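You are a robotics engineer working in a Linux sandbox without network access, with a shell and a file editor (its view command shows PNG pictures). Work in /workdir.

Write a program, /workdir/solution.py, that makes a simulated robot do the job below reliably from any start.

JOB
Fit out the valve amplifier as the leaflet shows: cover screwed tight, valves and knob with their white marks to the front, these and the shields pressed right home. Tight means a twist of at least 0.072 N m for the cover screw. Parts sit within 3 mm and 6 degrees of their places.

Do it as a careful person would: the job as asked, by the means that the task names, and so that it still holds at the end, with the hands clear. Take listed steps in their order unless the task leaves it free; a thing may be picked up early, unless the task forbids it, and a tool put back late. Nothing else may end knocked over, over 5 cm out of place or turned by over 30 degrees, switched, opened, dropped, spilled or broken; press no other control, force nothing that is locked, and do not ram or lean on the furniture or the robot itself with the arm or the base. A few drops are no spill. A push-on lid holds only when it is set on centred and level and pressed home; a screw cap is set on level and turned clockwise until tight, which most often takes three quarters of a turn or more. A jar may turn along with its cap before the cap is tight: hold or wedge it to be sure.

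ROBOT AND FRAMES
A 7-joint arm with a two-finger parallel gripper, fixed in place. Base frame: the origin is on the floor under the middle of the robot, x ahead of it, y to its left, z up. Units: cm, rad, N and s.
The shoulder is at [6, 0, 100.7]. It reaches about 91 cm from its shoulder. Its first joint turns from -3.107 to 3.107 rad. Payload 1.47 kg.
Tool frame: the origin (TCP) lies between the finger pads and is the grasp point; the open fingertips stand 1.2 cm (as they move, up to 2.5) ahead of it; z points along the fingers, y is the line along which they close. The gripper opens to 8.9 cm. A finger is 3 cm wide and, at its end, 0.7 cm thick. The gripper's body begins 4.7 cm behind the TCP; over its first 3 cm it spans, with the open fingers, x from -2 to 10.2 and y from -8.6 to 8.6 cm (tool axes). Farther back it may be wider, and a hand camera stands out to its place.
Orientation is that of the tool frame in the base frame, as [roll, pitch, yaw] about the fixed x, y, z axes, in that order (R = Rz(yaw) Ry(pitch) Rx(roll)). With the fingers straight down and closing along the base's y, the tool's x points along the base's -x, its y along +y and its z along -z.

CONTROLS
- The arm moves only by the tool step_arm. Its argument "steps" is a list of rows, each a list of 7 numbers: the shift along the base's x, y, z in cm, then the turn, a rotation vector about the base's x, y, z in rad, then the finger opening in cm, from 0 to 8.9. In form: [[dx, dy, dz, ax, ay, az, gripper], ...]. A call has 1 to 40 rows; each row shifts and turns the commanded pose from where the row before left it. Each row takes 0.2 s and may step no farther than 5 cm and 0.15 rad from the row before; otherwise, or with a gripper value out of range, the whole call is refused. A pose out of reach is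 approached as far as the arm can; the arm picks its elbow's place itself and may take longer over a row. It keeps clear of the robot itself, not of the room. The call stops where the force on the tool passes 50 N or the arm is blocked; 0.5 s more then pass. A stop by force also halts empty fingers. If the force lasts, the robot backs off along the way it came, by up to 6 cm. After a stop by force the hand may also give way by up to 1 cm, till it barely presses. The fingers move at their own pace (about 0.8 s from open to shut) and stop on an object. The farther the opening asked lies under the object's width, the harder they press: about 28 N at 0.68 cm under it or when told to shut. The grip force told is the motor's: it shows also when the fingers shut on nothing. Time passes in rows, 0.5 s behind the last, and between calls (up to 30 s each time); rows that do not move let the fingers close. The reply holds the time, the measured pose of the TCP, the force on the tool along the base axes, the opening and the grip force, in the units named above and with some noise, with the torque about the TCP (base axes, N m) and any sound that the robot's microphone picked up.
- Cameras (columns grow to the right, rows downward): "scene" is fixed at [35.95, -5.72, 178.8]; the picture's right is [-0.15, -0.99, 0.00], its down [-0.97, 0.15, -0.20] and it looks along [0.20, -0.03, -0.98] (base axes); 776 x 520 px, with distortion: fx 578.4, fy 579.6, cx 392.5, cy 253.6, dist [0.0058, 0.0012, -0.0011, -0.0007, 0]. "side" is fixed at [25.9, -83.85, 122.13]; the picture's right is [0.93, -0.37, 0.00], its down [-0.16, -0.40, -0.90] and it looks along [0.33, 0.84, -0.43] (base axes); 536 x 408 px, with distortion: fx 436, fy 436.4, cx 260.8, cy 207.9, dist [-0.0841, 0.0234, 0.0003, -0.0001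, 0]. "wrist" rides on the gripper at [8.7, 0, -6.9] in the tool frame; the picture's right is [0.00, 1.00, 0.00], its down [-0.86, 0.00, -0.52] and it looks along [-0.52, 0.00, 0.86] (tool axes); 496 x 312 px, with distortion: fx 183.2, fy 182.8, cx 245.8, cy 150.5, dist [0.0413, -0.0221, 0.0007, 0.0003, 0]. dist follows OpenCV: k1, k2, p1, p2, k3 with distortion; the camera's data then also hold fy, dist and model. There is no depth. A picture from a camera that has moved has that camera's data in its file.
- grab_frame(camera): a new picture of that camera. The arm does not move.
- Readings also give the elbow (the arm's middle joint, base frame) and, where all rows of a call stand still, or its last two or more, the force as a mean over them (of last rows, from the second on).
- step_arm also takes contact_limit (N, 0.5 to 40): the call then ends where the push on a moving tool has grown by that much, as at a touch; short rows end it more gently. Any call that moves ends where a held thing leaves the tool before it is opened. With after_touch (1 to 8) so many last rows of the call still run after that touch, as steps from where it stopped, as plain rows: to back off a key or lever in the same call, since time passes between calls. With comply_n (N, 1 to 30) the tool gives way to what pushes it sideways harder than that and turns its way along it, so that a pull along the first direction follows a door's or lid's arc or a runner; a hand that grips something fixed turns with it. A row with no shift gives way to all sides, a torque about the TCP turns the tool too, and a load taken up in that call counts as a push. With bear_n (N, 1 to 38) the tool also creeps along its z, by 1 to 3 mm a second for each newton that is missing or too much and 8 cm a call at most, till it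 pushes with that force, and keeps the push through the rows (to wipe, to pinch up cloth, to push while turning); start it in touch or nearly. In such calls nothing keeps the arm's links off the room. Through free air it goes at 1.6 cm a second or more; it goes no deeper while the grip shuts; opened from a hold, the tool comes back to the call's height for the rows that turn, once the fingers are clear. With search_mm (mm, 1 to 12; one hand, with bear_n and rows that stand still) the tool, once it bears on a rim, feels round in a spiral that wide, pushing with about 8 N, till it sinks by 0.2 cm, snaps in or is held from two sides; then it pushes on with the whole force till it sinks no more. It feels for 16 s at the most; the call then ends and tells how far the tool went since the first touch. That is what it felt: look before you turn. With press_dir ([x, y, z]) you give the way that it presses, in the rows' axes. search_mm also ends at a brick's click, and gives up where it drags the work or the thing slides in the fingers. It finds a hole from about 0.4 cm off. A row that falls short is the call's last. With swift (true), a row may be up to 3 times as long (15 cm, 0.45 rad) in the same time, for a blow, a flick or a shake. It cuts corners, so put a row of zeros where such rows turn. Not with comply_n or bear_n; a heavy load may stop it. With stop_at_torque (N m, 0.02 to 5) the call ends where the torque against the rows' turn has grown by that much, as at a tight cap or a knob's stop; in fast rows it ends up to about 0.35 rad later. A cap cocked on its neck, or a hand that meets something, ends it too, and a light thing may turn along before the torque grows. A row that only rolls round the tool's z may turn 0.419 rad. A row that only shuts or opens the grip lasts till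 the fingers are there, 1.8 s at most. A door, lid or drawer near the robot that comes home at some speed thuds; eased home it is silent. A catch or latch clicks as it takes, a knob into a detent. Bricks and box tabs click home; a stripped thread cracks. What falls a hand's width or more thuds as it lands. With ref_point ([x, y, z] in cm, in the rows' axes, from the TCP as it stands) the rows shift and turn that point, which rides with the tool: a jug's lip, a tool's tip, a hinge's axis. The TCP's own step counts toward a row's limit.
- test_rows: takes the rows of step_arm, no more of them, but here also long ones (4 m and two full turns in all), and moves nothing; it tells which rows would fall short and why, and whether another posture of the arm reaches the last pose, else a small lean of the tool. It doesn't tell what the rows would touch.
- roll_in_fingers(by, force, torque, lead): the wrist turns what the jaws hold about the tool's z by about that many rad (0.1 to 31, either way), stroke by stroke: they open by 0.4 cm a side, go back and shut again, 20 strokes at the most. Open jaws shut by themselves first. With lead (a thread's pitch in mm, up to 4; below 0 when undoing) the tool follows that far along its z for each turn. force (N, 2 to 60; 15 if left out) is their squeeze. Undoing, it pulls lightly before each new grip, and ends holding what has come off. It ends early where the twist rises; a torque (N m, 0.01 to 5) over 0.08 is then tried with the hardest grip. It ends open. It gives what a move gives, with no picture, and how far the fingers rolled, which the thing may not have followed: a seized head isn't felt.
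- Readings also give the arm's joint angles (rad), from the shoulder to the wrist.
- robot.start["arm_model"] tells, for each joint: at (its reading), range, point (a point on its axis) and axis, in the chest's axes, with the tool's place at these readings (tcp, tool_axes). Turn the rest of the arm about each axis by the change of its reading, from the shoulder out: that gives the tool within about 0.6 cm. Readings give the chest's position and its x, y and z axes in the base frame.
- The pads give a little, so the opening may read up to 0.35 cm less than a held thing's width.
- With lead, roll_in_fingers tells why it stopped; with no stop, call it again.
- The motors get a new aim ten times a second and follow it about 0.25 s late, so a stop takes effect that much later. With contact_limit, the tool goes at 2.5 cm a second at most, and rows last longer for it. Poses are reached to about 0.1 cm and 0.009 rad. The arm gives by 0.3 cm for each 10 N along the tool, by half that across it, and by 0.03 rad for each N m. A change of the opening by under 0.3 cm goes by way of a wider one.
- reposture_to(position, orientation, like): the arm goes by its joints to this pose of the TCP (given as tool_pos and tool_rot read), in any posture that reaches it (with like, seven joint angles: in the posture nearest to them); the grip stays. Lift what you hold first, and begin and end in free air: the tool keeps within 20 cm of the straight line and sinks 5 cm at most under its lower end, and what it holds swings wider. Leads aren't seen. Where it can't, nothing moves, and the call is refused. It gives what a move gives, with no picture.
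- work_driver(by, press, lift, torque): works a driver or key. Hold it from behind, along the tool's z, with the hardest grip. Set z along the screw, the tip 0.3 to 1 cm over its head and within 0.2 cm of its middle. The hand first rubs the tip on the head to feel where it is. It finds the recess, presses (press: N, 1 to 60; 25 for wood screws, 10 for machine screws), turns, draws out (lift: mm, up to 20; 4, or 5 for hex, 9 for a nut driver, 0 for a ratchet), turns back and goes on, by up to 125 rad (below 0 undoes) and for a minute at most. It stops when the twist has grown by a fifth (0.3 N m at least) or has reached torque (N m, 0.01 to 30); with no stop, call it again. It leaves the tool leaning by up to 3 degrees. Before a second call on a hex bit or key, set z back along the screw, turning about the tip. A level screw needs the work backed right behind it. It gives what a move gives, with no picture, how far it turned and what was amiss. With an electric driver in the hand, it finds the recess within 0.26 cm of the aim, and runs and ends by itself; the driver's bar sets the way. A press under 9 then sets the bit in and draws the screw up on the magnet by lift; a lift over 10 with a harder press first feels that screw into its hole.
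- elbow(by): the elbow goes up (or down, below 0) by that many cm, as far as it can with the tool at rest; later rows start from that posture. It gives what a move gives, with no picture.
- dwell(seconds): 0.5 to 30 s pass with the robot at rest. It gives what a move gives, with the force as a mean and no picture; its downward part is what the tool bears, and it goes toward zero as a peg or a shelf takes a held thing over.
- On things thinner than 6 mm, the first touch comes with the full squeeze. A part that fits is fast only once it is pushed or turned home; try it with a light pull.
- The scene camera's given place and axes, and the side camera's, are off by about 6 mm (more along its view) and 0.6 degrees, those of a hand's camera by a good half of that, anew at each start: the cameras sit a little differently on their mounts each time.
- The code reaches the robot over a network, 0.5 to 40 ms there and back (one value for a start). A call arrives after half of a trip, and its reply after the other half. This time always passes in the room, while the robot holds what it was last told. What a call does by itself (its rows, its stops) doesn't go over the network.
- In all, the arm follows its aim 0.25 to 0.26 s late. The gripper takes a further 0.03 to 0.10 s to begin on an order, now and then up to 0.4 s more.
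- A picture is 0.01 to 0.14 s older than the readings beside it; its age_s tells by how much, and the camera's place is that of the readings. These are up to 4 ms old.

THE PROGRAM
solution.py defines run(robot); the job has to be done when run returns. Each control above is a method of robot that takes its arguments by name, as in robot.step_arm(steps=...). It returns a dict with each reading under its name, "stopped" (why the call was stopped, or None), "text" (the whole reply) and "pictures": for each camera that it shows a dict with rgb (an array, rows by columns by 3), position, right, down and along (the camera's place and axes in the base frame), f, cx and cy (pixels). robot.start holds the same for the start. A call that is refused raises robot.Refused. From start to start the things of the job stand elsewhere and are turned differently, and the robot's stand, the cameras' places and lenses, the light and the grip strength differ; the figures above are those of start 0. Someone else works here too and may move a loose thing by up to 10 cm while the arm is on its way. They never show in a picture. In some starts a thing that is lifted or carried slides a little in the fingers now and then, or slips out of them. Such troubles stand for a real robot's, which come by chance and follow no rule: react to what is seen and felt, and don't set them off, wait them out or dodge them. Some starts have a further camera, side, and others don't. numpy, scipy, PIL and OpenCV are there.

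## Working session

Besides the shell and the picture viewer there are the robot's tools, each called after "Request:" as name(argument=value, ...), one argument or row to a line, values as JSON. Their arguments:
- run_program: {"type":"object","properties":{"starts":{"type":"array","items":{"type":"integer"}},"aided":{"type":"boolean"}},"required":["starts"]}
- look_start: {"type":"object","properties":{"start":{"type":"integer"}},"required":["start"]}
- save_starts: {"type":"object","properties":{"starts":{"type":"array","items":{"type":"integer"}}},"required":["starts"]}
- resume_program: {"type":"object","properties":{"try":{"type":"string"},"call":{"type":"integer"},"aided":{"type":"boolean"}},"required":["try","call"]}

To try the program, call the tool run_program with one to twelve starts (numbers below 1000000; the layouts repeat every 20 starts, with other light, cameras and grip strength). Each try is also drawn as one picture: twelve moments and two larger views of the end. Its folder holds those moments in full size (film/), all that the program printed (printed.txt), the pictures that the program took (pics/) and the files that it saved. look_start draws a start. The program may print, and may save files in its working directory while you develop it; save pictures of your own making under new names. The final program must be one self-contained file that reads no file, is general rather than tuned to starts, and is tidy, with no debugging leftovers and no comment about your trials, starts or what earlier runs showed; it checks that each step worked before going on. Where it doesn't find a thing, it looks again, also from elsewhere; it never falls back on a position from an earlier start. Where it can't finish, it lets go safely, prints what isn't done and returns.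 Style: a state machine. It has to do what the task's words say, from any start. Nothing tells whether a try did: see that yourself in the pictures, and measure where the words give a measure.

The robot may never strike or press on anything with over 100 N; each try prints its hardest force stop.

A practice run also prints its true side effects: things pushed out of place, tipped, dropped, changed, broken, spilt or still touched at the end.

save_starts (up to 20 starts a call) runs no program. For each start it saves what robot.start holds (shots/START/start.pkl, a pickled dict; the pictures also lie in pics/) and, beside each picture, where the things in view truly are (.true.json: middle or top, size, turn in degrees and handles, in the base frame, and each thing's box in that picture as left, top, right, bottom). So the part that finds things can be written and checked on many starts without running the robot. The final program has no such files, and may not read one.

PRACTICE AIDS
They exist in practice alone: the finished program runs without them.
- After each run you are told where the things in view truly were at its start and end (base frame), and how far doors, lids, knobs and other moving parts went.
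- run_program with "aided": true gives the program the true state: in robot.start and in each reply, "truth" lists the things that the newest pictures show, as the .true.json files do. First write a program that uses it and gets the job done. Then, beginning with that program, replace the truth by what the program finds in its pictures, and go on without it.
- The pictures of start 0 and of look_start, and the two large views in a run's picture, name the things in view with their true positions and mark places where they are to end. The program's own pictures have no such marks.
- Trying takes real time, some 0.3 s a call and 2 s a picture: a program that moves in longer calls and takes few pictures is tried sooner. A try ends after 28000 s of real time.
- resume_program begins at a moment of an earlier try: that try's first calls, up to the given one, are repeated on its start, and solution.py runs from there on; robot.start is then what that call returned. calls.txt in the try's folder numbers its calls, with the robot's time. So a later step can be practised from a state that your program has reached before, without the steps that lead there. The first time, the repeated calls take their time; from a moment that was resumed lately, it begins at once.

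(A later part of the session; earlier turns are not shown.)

```bash
cd /workdir; cat src/d_fit.py
```

```text
class Outline:
    """The edges of a kind that show from an eye point, as short strokes of three points in the kind's own frame."""

    def __init__(self, kind, eye):
        self.eye, self.facing, self.strokes = eye, math.atan2(eye[1], eye[0]), []
        shape = KINDS.get(kind)
        if kind in HOLES:
            self.box(*shape.half, 0.0, shape.height, 1.2)
        elif kind == 'tool':
            self.screwdriver(shape.height)
        elif kind == 'cover':
            self.box(*shape.half, 0.0, shape.height, 1.0)
            for u, side in itertools.product(SLOTS, (-0.15, 0.15)):
                self.line((u + side, -1.5, shape.height), (u + side, 1.5, shape.height), 1.5)
            for u in (-3.9, 3.9):
                self.arc(0.3, shape.height, centre=(u, 0.0))
        elif kind in VALVES:
            radius, top, cap, cap_height = VALVE_LOOKS[kind]
            self.tube(radius, PIN, top)
            self.arc(radius, top, 1.2)
            self.arc(cap, cap_height)
        elif kind == 'shield':
            self.tube(2.07, 0.0, shape.height, 1.5)
            self.arc(2.07, shape.height)
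            self.arc(0.9, shape.height)
        elif kind == 'knob':
            self.tube(shape.radius, 0.0, shape.height)
            self.arc(shape.radius, shape.height, 1.3, back=True)
        elif kind == 'screw':
            self.arc(shape.radius, shape.height - 0.15)
            self.tube(0.2, 0.8, 1.2, 0.4, foot=False)
        elif kind == 'post':
            self.arc(0.55, 0.0)
            self.arc(0.25, 0.0)
        elif kind == 'chassis':
            for name, u, v, w in LANDMARKS:
                self.strokes += [stroke + (u, v, DECK + w) for stroke in Outline(name, eye - (u, v, DECK + w)).strokes]
        else:
            self.socket(kind)

    def screwdriver(self, top):
        """The white cross on its top, the rims of its body and the body's two outer edges."""
        for turn in (rot_z(quarter * math.pi / 2) for quarter in range(4)):
            for side in (-0.12, 0.12):
                self.line(turn @ (0.18, side, top), turn @ (0.5, side, top), 0.16)
            self.line(turn @ (0.53, -0.08, top), turn @ (0.53, 0.08, top), 0.16)
            facing = self.eye @ turn[:, 0] > 2.1
            self.line(*(turn @ (2.08, end, 8.8 if facing else top - 0.3) for end in (-1.5, 1.5)), 0.5)
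            if facing != (self.eye @ turn[:, 1] > 2.1):
                self.line(turn @ (2.0, 2.0, 9.5), turn @ (2.0, 2.0, top - 1.0), 2.0)

    def socket(self, kind):
        """The pin holes of a socket, or the dots round the knob's shaft, with the white dot in front."""
        if kind == 'dial':
            dots = [(1.85, angle, 0.13) for angle in range(-120, 151, 30)] + [(1.85, 180, 0.25)]
        elif kind == 'small socket':
            dots = [(0.963, angle, 0.22) for angle in (180, 90, -90, 30, -30)] + [(2.4, 180, 0.25)]
        else:
            dots = [(0.8, 44, 0.25), (0.8, -44, 0.25), (0.826, 134, 0.25), (0.826, -134, 0.25), (2.4, 180, 0.25)]
            self.arc(1.6, 0.0)
        for distance, angle, radius in dots:
            self.arc(radius, 0.0, centre=(rot_z(math.radians(angle)) @ [distance, 0, 0])[:2])

    def add(self, points):
        self.strokes += list(points.reshape(-1, 3, 3))

    def line(self, a, b, step):
        count = 3 * max(1, round(math.dist(a, b) / step))
        self.add(np.asarray(a, float) + np.outer((np.arange(count) + 0.5) / count, np.subtract(b, a)))

    def arc(self, radius, z, span=math.pi, centre=(0.0, 0.0), back=False):
        count = 3 * max(6 if span > 3 else 4, round(2 * span * radius / 0.6))
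        angles = self.facing + math.pi * back + span * (2 * (np.arange(count) + 0.5) / count - 1)
        self.add(np.stack([centre[0] + radius * np.cos(angles), centre[1] + radius * np.sin(angles), np.full(count, z)], 1))

    def tube(self, radius, low, high, step=0.6, foot=True):
        edge = math.acos(min(radius / math.hypot(*self.eye[:2]), 1.0))
        for angle in (self.facing - edge, self.facing + edge):
            self.line(rot_z(angle) @ [radius, 0, low], rot_z(angle) @ [radius, 0, high], step)
        if foot:
            self.arc(radius, low, edge)

    def box(self, half_u, half_v, low, high, step):
        corners = np.array([(-half_u, -half_v), (half_u, -half_v), (half_u, half_v), (-half_u, half_v)])
        for a, b in zip(corners, np.roll(corners, -1, 0)):
            self.line((*a, high), (*b, high), step)
            if (self.eye[:2] - (a + b) / 2) @ unit(a + b) > 1.0:
                self.line((*a, low), (*b, low), step)


# Landmarks on the bare chassis: look, u, v, height over the deck.
LANDMARKS = (('socket', -0.2, 0.0, 0.04), ('socket', -0.4, 11.8, 0.04), ('socket', -0.4, -11.8, 0.04),
             ('small socket', -6.0, 6.8, 0.04), ('small socket', -6.0, -6.8, 0.04), ('dial', -6.6, 0.0, 0.01),
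             ('post', 6.6, 3.9, POST), ('post', 6.6, -3.9, POST))


def level_freedoms(shift, turn=0.0):
    """How far a standing thing may be from where it is expected: rows of a shift and a turn."""
    return np.array([[shift, 0, 0, 0, 0, 0], [0, shift, 0, 0, 0, 0], [0, 0, 0, 0, 0, turn]])[:3 if turn else 2]


def fit_outline(picture, kind, foot, axes, freedoms, hidden=None):
    """Move a thing within its freedoms until its edges lie on the picture's: foot, axes and a score from 0 to 1."""
    amounts, score = np.zeros(len(freedoms)), 0.0

    def placed(amount):
        twist = amount @ freedoms
        return foot + twist[:3], Rotation.from_rotvec(twist[3:]).as_matrix() @ axes

    for pixel_step in (1.2, 0.5, 0.2, 0.08):
        at, turned = placed(amounts)
        own = np.array(Outline(kind, (picture.place - at) @ turned).strokes)
        clear = picture.shows(at + own @ turned.T).all(1)
        if hidden is not None:
            clear &= ~hidden(at + own[:, 1] @ turned.T)
        if clear.sum() < max(6, 0.3 * len(own)):
            return foot, axes, 0.0
        own = own[clear]
        pixels = picture.project(at + own @ turned.T)
        along = unit(pixels[:, 2] - pixels[:, 0])
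        moves = np.array([picture.project(a + own @ t.T) - pixels for a, t in map(placed, amounts + 0.1 * np.eye(len(amounts)))]) * 10
        steps = pixel_step / np.maximum(np.abs(moves).max((1, 2, 3)), 1.0)
        counts = np.minimum(np.ceil(1 / steps), 14) if pixel_step > 1 else np.full(len(steps), 3)
        steps = 1 / counts if pixel_step > 1 else steps
        grid = np.array(list(itertools.product(*(np.arange(-n, n + 1) * step for n, step in zip(counts, steps)))))
        trials = (pixels + np.tensordot(grid, moves, 1)).reshape(len(grid), -1, 2).astype(np.float32)
        slope_x, slope_y = (cv2.remap(image, trials, None, cv2.INTER_LINEAR).reshape(len(grid), -1, 3, 3).mean(2)
                            for image in picture.slopes)
        contrast = np.linalg.norm(slope_x * along[:, 1:] - slope_y * along[:, :1], axis=2)
        scores = (contrast / (contrast + 0.05)).mean(1)
        best = np.argmax(scores - 0.02 * ((amounts + grid) ** 2).sum(1))
        amounts, score = amounts + grid[best], float(scores[best])
    return *placed(amounts), score


def fit_thing(picture, thing, shift, turn=0.0, hidden=None):
    """A standing thing as the picture has it."""
    foot, axes, score = fit_outline(picture, thing.kind, thing.foot, rot_z(thing.yaw), level_freedoms(shift, turn), hidden)
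    return replace(thing, foot=foot, yaw=math.atan2(axes[1, 0], axes[0, 0]), score=score)


def find_mark(picture, kind, foot, axes):
    """Direction of the white mark in the part's own frame, and how clearly it stands out."""
    step = math.radians(1.5)
    eye = (picture.place - foot) @ axes
    angles = math.atan2(eye[1], eye[0]) + np.arange(-120, 120) * step
    if kind == 'knob':
        rings, width, span = [(r, KINDS[kind].height) for r in np.linspace(0.65, 1.2, 6)], 16, 120
    else:
        rings, width, span = [(VALVE_LOOKS[kind][0] + 0.16, z) for z in np.linspace(PIN + 0.45, PIN + 2.0, 8)], 10, 36
    own = np.array([np.stack([r * np.cos(angles), r * np.sin(angles), np.full(len(angles), z)], 1) for r, z in rings])
    points = foot + own @ axes.T
    blue = cv2.GaussianBlur(np.log(picture.rgb[..., 2].astype(np.float32) + 12.0), (0, 0), 0.5)
    rows = picture.sample(blue, points)
    flanks = np.roll(rows, width, 1), np.roll(rows, -width, 1)
    ridge = np.median(np.where(picture.shows(points), rows - np.maximum(*flanks), 0.0), axis=0)
    ridge[np.abs(np.arange(-120, 120)) > span] = 0.0
    best = int(np.argmax(ridge))
    around = np.arange(best - width, best + width + 1)
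    profile = rows.mean(0).take(around, mode='wrap')
    profile -= np.linspace(profile[0], profile[-1], len(profile))
    weights = np.maximum(profile - 0.4 * profile.max(), 0) + 1e-9
    return wrap(angles[0] + step * (weights @ around) / weights.sum()), float(ridge[best])


def find_line(picture, foot, axes, reach):
    """The white line on a knob, near the knob's own x: its direction, the knob's foot as it tells, and the match."""
    step, margin = 0.02, round(reach / 0.02)
    along, across = np.meshgrid(np.arange(-10 - margin, 59 + margin) * step, np.arange(-22 - margin, 23 + margin) * step)
    bar = ((along > 0.25) & (np.abs(across) < 0.13)).astype(np.float32)
    template = cv2.GaussianBlur(bar, (0, 0), 0.07 / step)[margin:-margin, margin:-margin]
    own, grey = np.stack([along, across, np.full(bar.shape, KINDS['knob'].height)], -1), picture.rgb.astype(np.float32).mean(2)
    matches = []
    for angle in np.radians(np.arange(-20, 20.1, 0.5)):
        turned = axes @ rot_z(angle)
        scores = cv2.matchTemplate(picture.sample(grey, foot + own @ turned.T), template, cv2.TM_CCOEFF_NORMED)
        _, score, _, at = cv2.minMaxLoc(scores)
        matches.append((angle, foot + turned[:, :2] @ (np.array(at) - margin) * step, score))
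    return max(matches, key=lambda found: found[2])


def calibrate(pictures, chassis, mount):
    """Correct the hand camera's mount and the chassis' pose together, from the landmarks in several views."""
    own = np.array([(u, v, DECK + w) for _, u, v, w in LANDMARKS])
    nominal = chassis.foot[2]

    def landmarks(x):
        return x[6:9] + own @ rot_z(x[9]).T

    def misses(x):
        for picture in pictures:
            picture.remount(x[:6])
        predicted = [picture.project(landmarks(x), float) for picture in pictures]
        return np.r_[np.ravel([predicted[view][index] - pixel for view, index, pixel in seen]),
                     0.3 * x[:3], 15.0 * x[3:6], 1.0 * (x[8] - nominal)]

    x = np.r_[mount, chassis.foot, chassis.yaw]
    for shift in (0.3, 0.15):
        seen = []
        for view, picture in enumerate(pictures):
            picture.remount(x[:6])
            whole = fit_thing(picture, Thing('chassis', x[6:9], x[9]), 3 * shift, 0.1 * shift)
            for index, (name, *_) in enumerate(LANDMARKS):
                found = fit_thing(picture, Thing(name, whole.point(*own[index]), whole.yaw), shift)
                if found.score > 0.45:
                    seen.append((view, index, picture.project(found.foot, float)))
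        if len(seen) < 4 * len(pictures):
            raise Trouble('too few landmarks of the chassis are in view')
        result = least_squares(misses, x, loss='soft_l1', f_scale=0.3)
        x = result.x
    return x[:6], Thing('chassis', x[6:9], wrap(x[9]), 1.0), float(np.median(np.abs(result.fun)))


def find_chassis(picture, centre, half):
    """The match whose sockets and posts fit best, or None."""
    fits = [fit_thing(picture, guess, 0.8, 0.07) for guess in search(picture, 'chassis', centre, half, 5)]
    best = max(fits, key=lambda thing: thing.score, default=None)
    return best if best is not None and best.score > 0.48 else None


def distinct(things):
    """The best-scoring things, less those that overlap a better one."""
    kept = []
    for thing in sorted(things, key=lambda t: -t.score):
        if all(math.dist(thing.foot, other.foot) > 0.8 * KINDS[thing.kind].width for other in kept):
            kept.append(thing)
    return kept
```

```bash
cd /workdir; cat src/e_arm.py
```

```text
# ------------------------------------------------------------------------------------------------ arm and eyes

class Arm:
    """The robot's controls in terms of hand poses."""

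    def __init__(self, robot):
        self.robot, self.opening = robot, min(robot.start['finger_gap'], 8.9)
        self.snapped = False        # whether the part in work has been heard to snap home
        self.note(robot.start)

    def note(self, reply):
        self.reply, self.gap, self.joints = reply, reply['finger_gap'], np.array(reply['joint angles'])
        self.position = np.array(reply['tool_pos'], float)
        self.axes = Rotation.from_euler('xyz', reply['tool_rot']).as_matrix()
        heard = reply.get('text', '').partition('heard')[2].partition('\n')[0]
        if 'snap' in heard or 'pop' in heard:
            self.snapped = heard.rfind('snap') > heard.rfind('pop')

    @property
    def pose(self):
        return np.r_[self.position, math.atan2(self.axes[0, 1], -self.axes[1, 1]), math.atan2(self.axes[2, 0], -self.axes[2, 2])]

    @property
    def load(self):
        """The force that pushes the hand up."""
        return self.reply.get('mean force', self.reply['force'])[2]

    def at(self, point):
        """Where a point of the tool frame is."""
        return self.position + self.axes @ point

    def step(self, rows, **options):
        """Run rows of shifts and turns; tells whether they all ran."""
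        for first in range(0, len(rows), 40):
            steps = [[*map(float, row), float(self.opening)] for row in rows[first:first + 40]]
            self.note(self.robot.step_arm(steps=steps, **options))
            if self.reply['stopped'] or 'out of reach' in self.reply['text']:
                return False
        return True

    def nudge(self, shift):
        """Shift the hand a little, and rest while the force is read."""
        self.step([np.r_[shift, 0.0, 0.0, 0.0], np.zeros(6), np.zeros(6)])

    def rows_through(self, poses):
        turns = Rotation.from_matrix([self.axes, *tool_axes(poses[:, 3], poses[:, 4])])
        return np.c_[np.diff(np.vstack([self.position, poses[:, :3]]), axis=0), (turns[1:] * turns[:-1].inv()).as_rotvec()]

    def follow(self, poses):
        """Go through the poses of a planned path and come to rest."""
        if not self.step(np.r_[self.rows_through(poses), np.zeros((1, 6))]):
            raise Trouble(f"the arm was stopped on its way: {self.reply['stopped'] or 'out of reach'}")

    def line(self, pose, pace=0.5, touch=None):
        """Go straight to a pose, by pace for each row; tells whether it got there without a touch."""
        whole = self.rows_through(pose[None])[0]
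        count = math.ceil(max(np.linalg.norm(whole[:3]) / pace, np.linalg.norm(whole[3:]) / 0.06, 1))
        return self.step([whole / count] * count, **({'contact_limit': touch} if touch else {}))

    def align(self, pose, point, tolerance=0.05):
        """Nudge the hand until a point of the tool frame lies where it would at this pose.

        The joints move in small jumps, so the tolerance is eased from try to try."""
        axes = tool_axes(*pose[3:])
        for attempt in range(12):
            miss = pose[:3] + axes @ point - self.at(point)
            turn = Rotation.from_matrix(axes @ self.axes.T).as_rotvec()
            turn *= np.linalg.norm(turn) > 0.007 + 0.001 * attempt
            if np.linalg.norm(miss * [1, 1, 0.4]) < tolerance + 0.004 * attempt and not turn.any():
                return
            row = (0.6 if attempt else 0.9) * np.r_[miss - np.cross(turn, self.axes @ point), turn]
            self.step([row / max(np.linalg.norm(row[:3]), np.linalg.norm(row[3:]) / 0.06, 1.0)])

    def fingers(self, opening):
        self.opening = float(np.clip(opening, 0.0, 8.9))
        self.step(np.zeros((1, 6)))

    def bear(self, force, rows=8, slide=(0.0, 0.0)):
        """Press straight down with a force, sliding sideways at first."""
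        steps = np.zeros((rows, 6))
        steps[:3, :2] = np.divide(slide, 3)
        self.step(steps, bear_n=force, press_dir=DOWN.tolist())

    def run_screwdriver(self):
        """Press on the screwdriver, which then runs, for some seconds; tells whether the twist has reached its mark.

        The hand creeps round with the bit, as the stop by torque needs a turn to measure against."""
        self.step([[0, 0, 0, 0, 0, -0.004]] * 40, bear_n=8.0, press_dir=DOWN.tolist(), stop_at_torque=SCREW_TWIST)
        return 'torque grew' in (self.reply['stopped'] or '') or abs(self.reply['moment'][2]) > 1.5 * SCREW_TWIST

    def reposture(self, joints):
        """Take the posture nearest to these joint angles, with the tool where it is."""
        self.note(self.robot.reposture_to(position=self.position.tolist(), like=joints.tolist(),
                                          orientation=Rotation.from_matrix(self.axes).as_euler('xyz').tolist()))


class Eyes:
    """Takes pictures and finds the things of the job in them."""

    def __init__(self, robot, arm, world):
        self.robot, self.arm, self.world = robot, arm, world
        self.mount = np.zeros(6)
        self.corrections = {}       # for each fixed camera, its true place and axes

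    def hand(self):
        spheres = hand_spheres(self.arm.gap)
        picture = Picture(self.robot.grab_frame(camera='wrist')['pictures']['wrist'], self.arm.at(CAMERA_IN_TOOL), self.mount)
        self.mask(picture, spheres[spheres[:, 2] > -6.0])
        return picture

    def mask(self, picture, spheres):
        """Leave out of a picture what these spheres of the tool frame hide."""
        picture.mask_out(self.arm.position + spheres[:, :3] @ self.arm.axes.T, spheres[:, 3] + 0.25)

    def fixed(self, camera):
        links = [np.array(self.arm.reply['elbow']), self.arm.at([0.0, 0.0, -30.0]), self.arm.position]
        centres = np.concatenate([np.linspace(a, b, 10) for a, b in zip(links, links[1:])])
        data = self.robot.grab_frame(camera=camera)['pictures'][camera]
        picture = Picture(data, data['position'])
        picture.mask_out(centres, np.full(len(centres), 6.0))
        if camera in self.corrections:
            picture.place, picture.axes = self.corrections[camera]
        return picture

    def correct(self, camera, picture):
        """Shift a fixed camera so that it shows the chassis where the hand's camera has measured it."""
        true = self.world.chassis
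        seen = find_chassis(picture, true.foot, 5.0)
        if seen is not None:
            freedoms = np.r_[level_freedoms(0.3, 0.02), [np.r_[3.0 * unit(true.foot - picture.place), 0, 0, 0]]]
            foot, axes, _ = fit_outline(picture, 'chassis', seen.foot, rot_z(seen.yaw), freedoms)
            turn = rot_z(true.yaw) @ axes.T
            self.corrections[camera] = picture.place, picture.axes = true.foot + turn @ (picture.place - foot), turn @ picture.axes

    def fit_chassis(self, picture, guess):
        """The chassis by those of its landmarks that its parts do not hide."""
        prisms = np.array([thing.prism() for thing in [guess, *(self.world.at_home(place, guess) for place in self.world.fitted)]])

        def hidden(points):
            sight = picture.place - points
            rays = points[:, None] + np.arange(0.2, 13.0, 0.8)[:, None] * (sight / sight[:, 2:])[:, None]
            return ((prism_gaps(rays, prisms) < 0) & (rays[..., 2, None] < prisms[:, 6])).any((1, 2))
        return fit_thing(picture, guess, 0.8, 0.07, hidden)

    def refind_chassis(self, picture):
        """The chassis near where it was, or None."""
        former = self.world.chassis
        guesses = [former] + [guess for guess in search(picture, 'chassis', former.foot, 14.0, 4)
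                              if abs(wrap(guess.yaw - former.yaw)) < 1.0]
        best = max((self.fit_chassis(picture, guess) for guess in guesses), key=lambda thing: thing.score)
        return best if best.score > 0.45 else None

    def take_stock(self, picture, centre, half, kinds=('stand', 'other stand', 'rack', 'cover', 'shield', 'block', 'knob')):
        """Find the loose things round centre and bring the world up to date; returns what was found.

        A thing that is not where one was known must show better than one that is."""
        world, centre, fresh = self.world, np.r_[centre[:2], self.world.bench], []
        for kind in filter(world.wanted, kinds):
            found, known = [], world.of_kind(kind)
            upright = kind in TOOL_COLOURS and (kind, 0) not in world.emptied
            for guess in search_stand(picture, kind, centre, half) if upright else search(picture, kind, centre, half, 5):
                if guess.score > 0.25 and world.is_free(guess, fresh):
                    former = min(known, key=lambda other: math.dist(other.foot, guess.foot), default=None)
                    moved = math.inf if former is None else math.dist(former.foot, guess.foot)
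                    thing = self.verify(picture, guess, former)
                    if thing.score > (0.5 if moved < 3.0 else 0.56 if world.lacks(kind) else 0.62 if moved < 13.0 else 1.0):
                        found.append(thing)
            found = distinct(found)[:world.wanted(kind)]
            world.merge(kind, found, picture)
            fresh += found
        return fresh

    def verify(self, picture, guess, former):
        """Fit a match by its edges, and check it by what only the real thing has."""
        thing = fit_thing(picture, guess, 0.8, 0.1 * (KINDS[guess.kind].half[0] > 0))
        if thing.kind == 'rack':
            valves = [fit_thing(picture, valve, 0.3).score for valve in self.world.contents(thing)]
            thing.score = 0.5 * thing.score + 0.5 * np.mean([score for score in valves if score] or [thing.score])
        elif thing.kind == 'knob':
            mark, clarity = find_mark(picture, 'knob', thing.foot, np.eye(3))
            thing.yaw, thing.score = mark, thing.score * (clarity > 0.25)
        elif thing.kind in HOLES and former is not None and abs(wrap(thing.yaw - former.yaw)) > math.pi / 2:
            thing.yaw = wrap(thing.yaw + math.pi)
        return thing

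    def part(self, picture, thing, shift):
        """Measure a part where it stands, and tell whether its mark shows; None if it is not there."""
        found = fit_thing(picture, thing, shift, 0.1 * (KINDS[thing.kind].half[0] > 0))
        if found.score < 0.5:
            return None, False
        mark = self.mark(picture, thing.kind, found.foot, np.eye(3))
        if mark is not None:
            found.yaw = mark
        return found, mark is not None or thing.kind not in MARKED

    @staticmethod
    def mark(picture, kind, foot, axes):
        """Direction of a part's white mark in these axes; None if it has none or it does not show."""
        if kind not in MARKED:
            return None
        mark, clarity = find_mark(picture, kind, foot, axes)
        if clarity < (0.085 if kind == 'driver' else 0.3):
            return None
        return mark + (find_line(picture, foot, axes @ rot_z(mark), 0.3)[0] if kind == 'knob' else 0.0)

    def held(self, picture, hold):
        """How the part sits in the fingers as the picture has it; None if it does not show."""
        arm = self.arm
        foot, axes, across = arm.at(hold.foot), arm.axes @ hold.axes(), arm.axes[:, 1]
        along = np.cross(across, axes[:, 2])
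        if hold.kind == 'knob':
            # Only its line shows against the dark fingers; a shift of that is taken as a slide along the knob's axis.
            turn, apparent, score = find_line(picture, foot, axes, 0.9)
            sight = foot + axes[:, 2] * KINDS['knob'].height - picture.place
            foot = foot - axes[:, 2] * ((apparent - foot) @ along) * (sight @ axes[:, 2]) / (sight @ along)
            score -= 0.4
        else:
            freedoms = [np.r_[0.6 * along, 0, 0, 0]]
            if hold.kind != 'screw':
                freedoms += [np.r_[0.8 * axes[:, 2], 0, 0, 0], 0.1 * np.r_[np.cross(across, foot - arm.position), across]]
            foot, axes, score = fit_outline(picture, hold.kind, foot, axes, np.array(freedoms))
            turn = self.mark(picture, hold.kind, foot, axes) or 0.0
        upright = arm.axes.T @ axes[:, 2]
        seen = Hold(hold.kind, arm.axes.T @ (foot - arm.position), math.atan2(upright[0], -upright[2]), hold.spin + turn)
        return seen if score > 0.4 else None
```

```bash
cd /workdir; sed -n 1,290p src/f_job.py
```

```text
# ---------------------------------------------------------------------------------------------------- the job

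# Spots that the hand's camera searches: how far beyond the chassis and how far to its left.
SWEEP_SPOTS = ((10, 28), (10, -28), (-6, 30), (-6, -30), (22, -8), (22, 12), (10, 48), (10, -48))
# How a part is tried where it does not go in at once: shifted along the pads, shifted across them, twisted.
PECKS = ((0.0, 0.0, 0.0), (0.2, 0.0, 0.0), (-0.2, 0.0, 0.0), (0.0, 0.0, 0.05), (0.0, 0.0, -0.05),
         (0.0, 0.16, 0.0), (0.0, -0.16, 0.0), (0.4, 0.0, 0.0), (-0.4, 0.0, 0.0))
KNOB_TOLERANCE = math.radians(3.5)


class State(Enum):
    SURVEY = auto()
    CALIBRATE = auto()
    SWEEP = auto()
    NEXT = auto()
    LOCATE = auto()
    APPROACH = auto()
    GRASP = auto()
    CARRY = auto()
    SET_DOWN = auto()
    FEEL_IN = auto()
    DRIVE = auto()
    PRESS_IN = auto()
    RELEASE = auto()
    PRESS_TOP = auto()
    CHECK = auto()
    TURN_KNOB = auto()
    PUT_BACK = auto()
    RECOVER = auto()
    GIVE_UP = auto()
    FINISH = auto()
    DONE = auto()


class Job:
    """The state machine. Each state is a method that does its step, checks it and names the next state."""
    TRIES = 8

    def __init__(self, robot):
        self.robot, self.world, self.arm = robot, World(), Arm(robot)
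        self.kin = Kinematics(robot.start)
        self.planner, self.eyes = Planner(self.kin, self.world), Eyes(robot, self.arm, self.world)
        self.steps, self.undone = list(STEPS), []
        self.surveys, self.troubles, self.calibrated = 0, 0, False
        self.scene = None       # the newest picture of the fixed camera
        self.picture = None     # the newest picture of the part over its place
        self.part = None        # the part in work, as it last stood
        self.astray = False     # whether it stands badly at its place and is to be taken again
        self.hold = None        # how it is to sit, or sits, in the fingers
        self.holding = False
        self.bias = None        # a hold as the camera showed it, and as it was
        self.yaw = 0.0          # the part's yaw at its place

    @property
    def action(self):
        return self.steps[0][0]

    @property
    def place(self):
        return self.steps[0][1]

    @property
    def site(self):
        return self.part.foot if self.action == 'put back' else self.world.site(self.place)

    def run(self, state=State.SURVEY):
        while state is not State.DONE:
            try:
                state = getattr(self, state.name.lower())()
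            except (Trouble, self.robot.Refused) as trouble:
                print(f'{state.name.lower()}: {trouble}')
                self.troubles += 1
                last_resort = {State.GIVE_UP: State.FINISH, State.FINISH: State.DONE}
                state = last_resort.get(state, State.RECOVER if self.troubles < self.TRIES else State.GIVE_UP)
        if self.undone:
            print('Not done: ' + ', '.join(f'{action} the {place.name}' for action, place in self.undone))
        else:
            print('The amplifier is fitted out.')

    # ------------------------------------------------------------------------------------------------ moves

    def go(self, pose):
        """Go to a pose by a path that keeps clear."""
        spheres = hand_spheres(max(self.arm.gap, self.arm.opening))
        if self.holding:
            spheres = np.r_[spheres, self.hold.spheres()]
        path = self.planner.route(self.arm.pose, self.arm.joints[6], pose, spheres, self.holding and self.hold.kind == 'tool')
        if path is None:
            raise Trouble('there is no clear way')
        self.arm.follow(path)
        if self.holding:
            self.check_grip()

    def rise_to(self, z):
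        """Go straight up till the TCP is at least that high."""
        self.arm.line(shifted(self.arm.pose, UP * max(z - self.arm.position[2], 0.3)), pace=1.5)

    def park(self):
        """Draw the arm back to where it hides least of the work from the fixed camera."""
        data, here = self.robot.start['pictures']['scene'], self.kin.polar(self.arm.pose, self.arm.joints[6])
        eye, along = np.array(data['position']), np.array(data['along'])
        middle = eye + along * (BENCH_Z - eye[2]) / along[2] if self.world.chassis is None else self.world.chassis.foot
        azimuth = self.kin.azimuth(middle)
        sights = unit(middle + np.outer(np.arange(-40, 41, 10), rot_z(azimuth)[:, 1]) - eye)

        def in_the_way(polar):
            wrist = self.kin.from_polar(polar)[:3] + UP * 25.0
            return np.maximum(16.0 - np.linalg.norm(np.cross(wrist - eye, sights), axis=1), 0).sum() + abs(polar[0] - here[0])

        parks = sorted((np.array([azimuth + side, 30.0, BENCH_Z + 31.0, np.clip(here[3], -1.7, 1.7), 0.0])
                        for side in (-0.9, 0.0, 0.9)), key=in_the_way)
        park = parks[self.surveys % len(parks)]
        if self.calibrated:
            self.go(self.kin.from_polar(park))
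        else:
            self.arm.follow(self.planner.between([here, park]))
        self.raise_elbow()

    def raise_elbow(self):
        """In free air, bring an elbow that has drifted aside back to where the planner takes it to be."""
        joints = self.kin.solve(self.arm.pose[None])[0][0]
        if 0.15 < np.abs(joints - self.arm.joints)[3:].max() < 1.5 and abs(joints[6]) < MAX_ROLL + 0.2:
            self.arm.reposture(joints)

    def check_grip(self):
        if abs(self.arm.gap - KINDS[self.hold.kind].width + 0.1) > 0.35:
            self.holding = False
            raise Trouble(f'the {self.hold.kind} is not in the fingers')

    def foot_height(self):
        """Height of the held part's foot over its site."""
        return self.arm.at(self.hold.foot)[2] - self.site[2]

    def foot_offset(self):
        """How far the held part's foot is off its site, along x and y."""
        return (self.arm.at(self.hold.foot) - self.site)[:2]

    def over(self, height, offset=(0.0, 0.0), twist=0.0):
        """The hand pose that has the held part's foot that high over its site."""
        return self.hold.pose(self.site + np.r_[offset, height], self.yaw + twist)

    def pecks(self):
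        """The offsets and twists to try the held part at."""
        axes = rot_z(self.yaw - self.hold.spin)[:2, :2]
        return [(axes @ shift, twist) for *shift, twist in PECKS if not twist or self.hold.kind in MARKED]

    def lower(self, offset=(0.0, 0.0), twist=0.0):
        """Lower the held part along its site's axis until it touches."""
        arm, place = self.arm, self.place
        high = place.clear > place.meet + 0.5 and self.foot_height() > place.clear - 1.0
        for gate in [place.clear + 0.5] * bool(high) + [place.meet + 0.4]:
            downward = self.foot_height() > gate
            if not arm.line(self.over(gate, offset, twist), pace=0.4, touch=3.0 if downward else 12.0):
                return
            arm.align(self.over(gate, offset, twist), self.hold.foot, 0.06)
        arm.line(self.over(place.home - 0.6, offset, twist), pace=0.12, touch=3.0)

    def push(self, entry_limit, seat_limit):
        """Press in small steps until the part snaps home or resists, then ease off; tells whether it has gone in.

        Under load the hand creeps sideways, which would cock a valve in its socket, so that is taken back."""
        arm, place = self.arm, self.place
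        start, along, taken_back = arm.position, rot_z(arm.pose[3])[:, 0] * (place.kind in VALVES), 0.0
        for _ in range(45):
            height, load = self.foot_height(), max(arm.load, 0.0)
            entered = arm.snapped or height < place.meet - 0.45
            if arm.snapped or height < place.home - 0.5 or load > (seat_limit if entered else entry_limit):
                break
            back = np.clip(taken_back + (arm.position - start) @ along, -GIVE * load, GIVE * load) - taken_back
            arm.nudge(DOWN * (0.12 if load < 4.0 else 0.07) - back * along)
            taken_back += back
        arm.nudge(UP * GIVE * max(arm.load - 1.0, 0.0) + taken_back * along)
        return entered

    def look_holding(self):
        """Measure how the part sits in the fingers; returns the picture, less what the part hides."""
        picture = self.eyes.hand()
        seen = self.eyes.held(picture, self.hold)
        if seen is not None:
            self.hold = seen.moved(*self.bias)
        self.eyes.mask(picture, self.hold.spheres())
        return picture

    def follow_chassis(self, seen, doubt):
        """Take over a new measure of the chassis if it differs by more than its doubt; tells whether it did."""
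        place = self.place
        moved = math.dist(seen.point(place.u, place.v, DECK), self.world.site(place)) > doubt
        if moved or abs(wrap(seen.yaw - self.world.chassis.yaw)) > 0.1 * doubt:
            self.world.chassis = seen
        return seen is self.world.chassis

    def step_done(self):
        self.steps.pop(0)
        self.troubles = 0
        return State.NEXT

    def take_again(self, part, reason):
        """The part stands badly at its place, and counts as a loose one again."""
        self.world.fitted.remove(self.place)
        self.world.loose.append(part)
        self.part, self.astray = part, True
        raise Trouble(reason)

    # ----------------------------------------------------------------------------------------------- states

    def survey(self):
        """Find the chassis and the loose things with the fixed camera."""
        self.park()
        self.surveys += 1
        self.scene = self.eyes.fixed('scene')
        if self.calibrated:
            chassis = self.eyes.refind_chassis(self.scene)
            if chassis is not None:
                self.follow_chassis(chassis, 1.0)
        else:
            chassis = find_chassis(self.scene, self.scene.on_level(self.scene.centre, self.world.bench), 55.0)
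            if chassis is None:
                raise Trouble('the chassis is not in sight')
            self.world.chassis = chassis
        self.eyes.take_stock(self.scene, self.world.chassis.foot, 55.0)
        return State.SWEEP if self.calibrated else State.CALIBRATE

    def calibrate(self):
        """Measure the chassis and the hand camera's mount from three views, then correct the fixed camera."""
        sign, pictures = math.copysign(1.0, -self.arm.joints[6]), []
        for yaw, tilt in ((1.7 * sign, -0.1), (0.0, 0.35), (-1.7 * sign, 0.2)):
            target = self.world.chassis.point(-1.5, 0.0, DECK)
            self.go(self.planner.view(target, self.arm.pose, 21.0, yaws=[yaw], tilts=[tilt]))
            pictures.append(self.eyes.hand())
        chassis = find_chassis(pictures[1], self.world.chassis.foot, 14.0)
        if chassis is None:
            raise Trouble('the chassis is not where it was seen')
        self.eyes.mount, self.world.chassis, miss = calibrate(pictures, chassis, self.eyes.mount)
        if miss > 0.4:
            raise Trouble('the views of the chassis do not agree')
        self.calibrated = True
        self.eyes.correct('scene', self.scene)
        self.eyes.take_stock(self.scene, self.world.chassis.foot, 55.0)
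        return State.SWEEP

    def sweep(self):
        """Search round the chassis with the hand's camera for what is still missing."""
        world = self.world
        needed = {HOLDER.get(place.kind, place.kind) for _, place in self.steps}
        outward = rot_z(self.kin.azimuth(world.chassis.foot))
        small = [thing.foot for thing in world.loose if thing.kind in ('cover', 'shield', 'block', 'knob')]
        middle = np.mean(small or [world.chassis.foot], axis=0)
        spots = [world.chassis.foot + outward @ (*spot, 0.0) for spot in SWEEP_SPOTS]
        for spot in sorted(spots, key=lambda spot: math.dist(spot, middle)):
            if not any(map(world.lacks, needed)):
                break
            self.rise_to(world.bench + 29.0)
            try:
                self.go(self.planner.view(spot, self.arm.pose, 42.0))
            except Trouble:
                continue
            self.eyes.take_stock(self.eyes.hand(), spot, 24.0)
        return State.NEXT

    def next(self):
        if not self.steps:
            return State.FINISH
        if self.holding:
            return State.PUT_BACK if self.action == 'put back' else State.CARRY
        if self.place in self.world.fitted:
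            return State.CHECK
        return State.APPROACH if self.astray else State.LOCATE

    def locate(self):
        """Look at where a part of the kind should stand, from several sides if need be, and choose the part and its hold."""
        kind = self.place.kind
        height, slant = (22.0, 0.7) if kind in VALVES else (42.0, 0.4) if kind == 'tool' else (27.0, 0.4)
        self.arm.opening = 8.9
        self.raise_elbow()
        for aim in sorted(self.world.of_kind(kind), key=lambda thing: math.dist(thing.foot, self.arm.position)):
            front = aim.yaw if kind in VALVES else self.kin.azimuth(aim.foot) + math.pi
            for side in (front if kind in VALVES else None, front + 0.8, front - 0.8, front + 1.7, front - 1.7):
                self.go(self.planner.view(aim.foot, self.arm.pose, height, side, slant))
                picture = self.eyes.hand()
                fresh = self.eyes.take_stock(picture, aim.foot, 17.0)
                offers = [thing for holder in fresh for thing in [holder, *self.world.contents(holder)] if thing.kind == kind]
                parts = [part for part, whole in (self.eyes.part(picture, offer, 0.35) for offer in offers) if whole]
                options = [(*self.planner.choose_hold(part, self.place), part) for part in parts]
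                if options:
                    _, self.hold, self.part = min(options, key=lambda option: option[0])
                    if self.hold is None:
                        raise Trouble(f'the hand has no room at the {kind}')
                    return State.APPROACH
```

```bash
cd /workdir; sed -n 290,530p src/f_job.py
```

```text
                    return State.APPROACH
        self.world.doubt(HOLDER.get(kind, kind))
        raise Trouble(f'no {kind} is found')

    def approach(self):
        """Hover at the part and measure it from close by."""
        self.arm.opening = self.planner.opening_for(self.part.kind)
        self.go(self.planner.hover(self.hold.pose(self.part.foot, self.part.yaw), self.part))
        seen, _ = self.eyes.part(self.eyes.hand(), self.part, 0.6)
        if seen is None or math.dist(seen.foot, self.part.foot) > 0.5 or abs(wrap(seen.yaw - self.part.yaw)) > 0.3:
            raise Trouble(f'the {self.part.kind} no longer stands as it did')
        self.part = seen
        return State.GRASP

    def grasp(self):
        """Go in, shut the fingers and draw the part out."""
        arm, part = self.arm, self.part
        grasp = self.hold.pose(part.foot, part.yaw)
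        arm.line(self.planner.hover(grasp, part))
        if not arm.line(grasp, touch=4.0):
            raise Trouble(f'the hand touched something on its way to the {part.kind}')
        arm.align(grasp, np.array([0.0, 0.0, 1.5]), 0.08)
        arm.fingers(KINDS[part.kind].width - 1.0)
        self.check_grip()
        self.hold = replace(self.hold, foot=arm.axes.T @ (part.foot - arm.position) * [1, 0, 1])
        # Little of the knob or the screwdriver shows in the fingers, so only changes from this view will count.
        seen = self.eyes.held(self.eyes.hand(), self.hold) if part.kind in ('knob', 'tool') else None
        self.bias = (seen or self.hold, self.hold)
        pull_out = self.place.clear + 1.0 - self.foot_height() if self.astray else self.world.pull_out(part)
        self.holding, self.astray, arm.snapped = True, False, False
        self.world.take(part)
        if not arm.line(shifted(grasp, UP * pull_out), pace=0.6, touch=20.0):
            raise Trouble(f'the {part.kind} does not come free')
        self.check_grip()
        return State.NEXT

    def carry(self):
        """Bring the part over its place, and look at how it sits in the fingers and where the chassis is."""
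        self.yaw, _ = self.planner.choose_yaw(self.hold, self.place)
        for _ in range(3):
            self.go(self.over(self.place.clear + 2.0))
            former = self.hold
            self.picture = self.look_holding()
            chassis = self.eyes.fit_chassis(self.picture, self.world.chassis)
            moved = chassis.score > 0.45 and self.follow_chassis(chassis, 0.45)
            if not moved and math.dist(former.foot, self.hold.foot) < 0.4 and abs(former.spin - self.hold.spin) < 0.07:
                break
        return {'cover': State.SET_DOWN, 'screw': State.FEEL_IN, 'tool': State.DRIVE}.get(self.place.kind, State.PRESS_IN)

    def set_down(self):
        """Lower the cover to the deck, and centre it on its posts from just above."""
        self.lower()
        rest = self.foot_height()
        if abs(rest) > 0.4:
            raise Trouble('the cover does not come down on the deck')
        self.arm.align(self.over(rest + 0.1), self.hold.foot, 0.025)
        self.check_grip()
        return State.RELEASE

    def feel_in(self):
        """Peck with the screw until it is in the cover's hole, then slide it over the post until it drops in."""
        arm, place = self.arm, self.place
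        cover = fit_thing(self.picture, self.world.at_home(PLACES[0]), 0.6, 0.1)
        if cover.score < 0.5:
            raise Trouble('the cover does not show')
        hole = self.world.hole_offset(cover, place)
        spots = np.array(list(itertools.product(np.arange(-0.8, 0.81, 0.02), repeat=2)))
        first = hole * max(1 - 0.06 / max(np.linalg.norm(hole), 1e-6), 0)
        spread = rot_z(arm.pose[3])[:2, :2] / (0.16, 0.11)      # the screw leans most easily along the pads
        doubts = [(((spots - middle) @ spread) ** 2).sum(1) for middle in (first, np.zeros(2))]
        arm.line(self.over(place.clear + 0.5, first), touch=3.0)
        for _ in range(20):
            if self.foot_height() > POST + 0.1:
                aim = spots[np.argmin(doubts[0])]
                arm.align(self.over(place.meet + 0.25, aim), self.hold.foot, 0.05)
                arm.line(self.over(place.home - 0.2, aim), pace=0.1, touch=2.5)
            else:
                arm.bear(2.5, rows=7, slide=spots[np.argmin(doubts[1])] - self.foot_offset())
            height, offset = self.foot_height(), self.foot_offset()
            if height < POST - 0.15:
                break
            in_cover = int(height < POST + 0.1)
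            doubts[in_cover] += 2.0 * (np.linalg.norm(spots - offset, axis=1) < (0.15, 0.1)[in_cover])
        if self.foot_height() > place.home + 0.15:
            arm.bear(3.0, rows=10)
        self.check_grip()
        if not -0.25 < self.foot_height() - place.home < 0.4 or np.linalg.norm(self.foot_offset()) > 0.4:
            raise Trouble(f'the {place.name} does not drop into its post')
        return State.RELEASE

    def drive(self):
        """Set the bit on the screw and run it down until the twist has reached its mark."""
        arm, place = self.arm, self.place
        for offset, _ in self.pecks():
            self.lower(offset)
            stalls, sunk = 0, math.inf
            while sunk > 0.1 or stalls == 1:
                before = self.foot_height()
                stalls = stalls + 1 if arm.run_screwdriver() else 0
                self.check_grip()
                sunk = before - self.foot_height()
                if stalls > 1 or (stalls and self.foot_height() < place.home + 0.25):
                    arm.line(self.over(place.clear + 2.0, offset), pace=0.5)
                    return self.step_done()
        raise Trouble(f'the {place.name} does not get tight')

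    def press_in(self):
        """Set the part on its socket or shaft and press until it snaps home."""
        limits = (9.0, 16.0) if self.place.kind in VALVES else (7.0, 11.0)
        for offset, twist in self.pecks():
            self.lower(offset, twist)
            entered = self.push(*limits)
            self.check_grip()
            if entered:
                return State.RELEASE
        raise Trouble(f'the {self.place.name} does not go in')

    def let_go(self, part):
        self.arm.fingers(self.planner.opening_for(part.kind))
        self.holding = False
        self.rise_to(part.foot[2] + KINDS[part.kind].height + 5.0)

    def release(self):
        self.world.fitted.append(self.place)
        self.let_go(self.world.at_home(self.place))
        return State.CHECK if self.arm.snapped or self.place.kind in ('cover', 'screw') else State.PRESS_TOP

    def press_top(self):
        """Press on a part that is in but not home with the shut fingertips."""
        grip, self.hold = self.hold, self.planner.choose_press(self.hold, self.place, self.yaw)
        self.arm.fingers(0.0)
        self.arm.line(self.over(self.place.meet + 0.8))
        self.lower()
        self.push(14.0, 28.0)
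        part = Thing(grip.kind, self.site + UP * self.foot_height(), self.yaw)
        self.rise_to(self.arm.position[2] + 4.0)
        self.hold = grip
        if not self.arm.snapped:
            self.take_again(part, f'the {self.place.name} does not snap home')
        return State.CHECK

    def check(self):
        """Look at the part in its place. A valve or shield that has snapped in is home, and can only face the right way."""
        place, home = self.place, self.world.at_home(self.place)
        if place.kind in VALVES or place.kind == 'shield':
            return self.step_done()
        seen, whole = self.eyes.part(self.eyes.hand(), home, 0.5)
        if not whole:
            self.go(self.planner.view(home.foot, self.arm.pose, 20.0, side=self.troubles * 2.0))
            seen, whole = self.eyes.part(self.eyes.hand(), home, 0.5)
        if not whole:
            raise Trouble(f'the {place.name} does not show at its place')
        if place.kind == 'cover' and max(np.linalg.norm(self.world.hole_offset(seen, head)) for head in HEADS) > 0.22:
            self.take_again(replace(seen, yaw=self.yaw + wrap(seen.yaw - home.yaw)), 'the cover is off its posts')
        if place.kind == 'knob' and abs(wrap(seen.yaw - home.yaw)) > KNOB_TOLERANCE:
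            self.part = replace(home, yaw=seen.yaw)
            return State.TURN_KNOB
        return self.step_done()

    def turn_knob(self):
        """Take the knob again and turn its mark to the front."""
        arm, knob = self.arm, self.part
        error = wrap(knob.yaw - self.yaw)
        arm.opening = self.planner.opening_for('knob')
        self.go(self.over(self.place.clear + 2.0))
        if arm.line(self.over(self.place.home + 0.15), touch=4.0):
            arm.align(self.over(self.place.home + 0.15), self.hold.foot, 0.06)
            arm.fingers(KINDS['knob'].width - 1.0)
            arm.line(self.over(self.place.home + 0.15, twist=-error))
        self.let_go(knob)
        self.troubles += 1
        return State.CHECK if self.troubles < self.TRIES else State.GIVE_UP

    def put_back(self):
        """Stand the held part where it came from; if that is a holder, look first whether it has been moved."""
        arm, world, place = self.arm, self.world, self.place
        self.yaw = self.part.yaw
        if self.part.hole is not None:
            kind, number = self.part.hole
            former, = world.of_kind(kind)
            short = rot_z(self.yaw - self.hold.spin) @ (-9.0 - 3.0 * (self.troubles % 3), 0.0, 0.0)
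            self.go(self.over(15.0, short[:2]))
            found = self.eyes.take_stock(self.look_holding(), former.foot, 14.0, [kind])
            if not found:
                raise Trouble(f'the {kind} is not in sight')
            foot = found[0].point(*HOLES[kind][number][1:])
            if math.dist(foot, self.part.foot) > 0.5:
                self.part = replace(self.part, foot=foot, yaw=self.part.yaw + wrap(found[0].yaw - former.yaw))
                self.yaw = self.part.yaw
        self.go(self.over(place.clear + 1.5))
        for offset, _ in self.pecks():
            self.lower(1.5 * offset)
            self.check_grip()
            if abs(self.foot_height()) < 0.45:
                self.let_go(self.part)
                world.restore(self.part)
                return self.step_done()
        raise Trouble(f'the {place.name} does not go back')

    def recover(self):
        """Get clear, look at the chassis or the whole bench anew, and take up the step again."""
        arm = self.arm
        if self.holding:
            self.check_grip()
            free = not arm.snapped and arm.line(shifted(arm.pose, UP * max(self.place.clear + 2.0 - self.foot_height(), 0.3)),
                                                pace=0.3, touch=20.0)
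            if not free and self.action == 'fit' and np.linalg.norm(self.foot_offset()) < 0.6:
                return State.RELEASE
            self.rise_to(arm.position[2] + self.world.bench + 18.0 - arm.at(self.hold.foot)[2])
            chassis = self.eyes.refind_chassis(self.look_holding())
            if chassis is not None:
                self.follow_chassis(chassis, 0.45)
            return State.NEXT
        arm.fingers(max(arm.opening, arm.gap + 1.4))
        self.rise_to(self.world.bench + 20.0)
        return State.NEXT if self.calibrated and self.troubles % 2 else State.SURVEY

    def give_up(self):
        """Leave the rest undone. What is held goes back where it stood or, failing that, is set down where it is."""
        if self.holding and not self.undone and self.action != 'put back':
            self.undone, self.steps, self.troubles = self.steps, [('put back', way_back(self.place.name, self.hold.kind))], 0
            return State.RECOVER
        self.undone = self.undone or self.steps
        if self.holding:
            self.arm.line(shifted(self.arm.pose, UP * (self.world.bench - 0.5 - self.arm.at(self.hold.foot)[2])), touch=3.0)
            self.arm.fingers(self.planner.opening_for(self.hold.kind))
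            self.holding = False
        return State.FINISH

    def finish(self):
        """Leave the hand open and clear of the work."""
        self.rise_to(self.world.bench + 26.0)
        self.surveys = 0
        self.park()
        return State.DONE


def run(robot):
    Job(robot).run()
```

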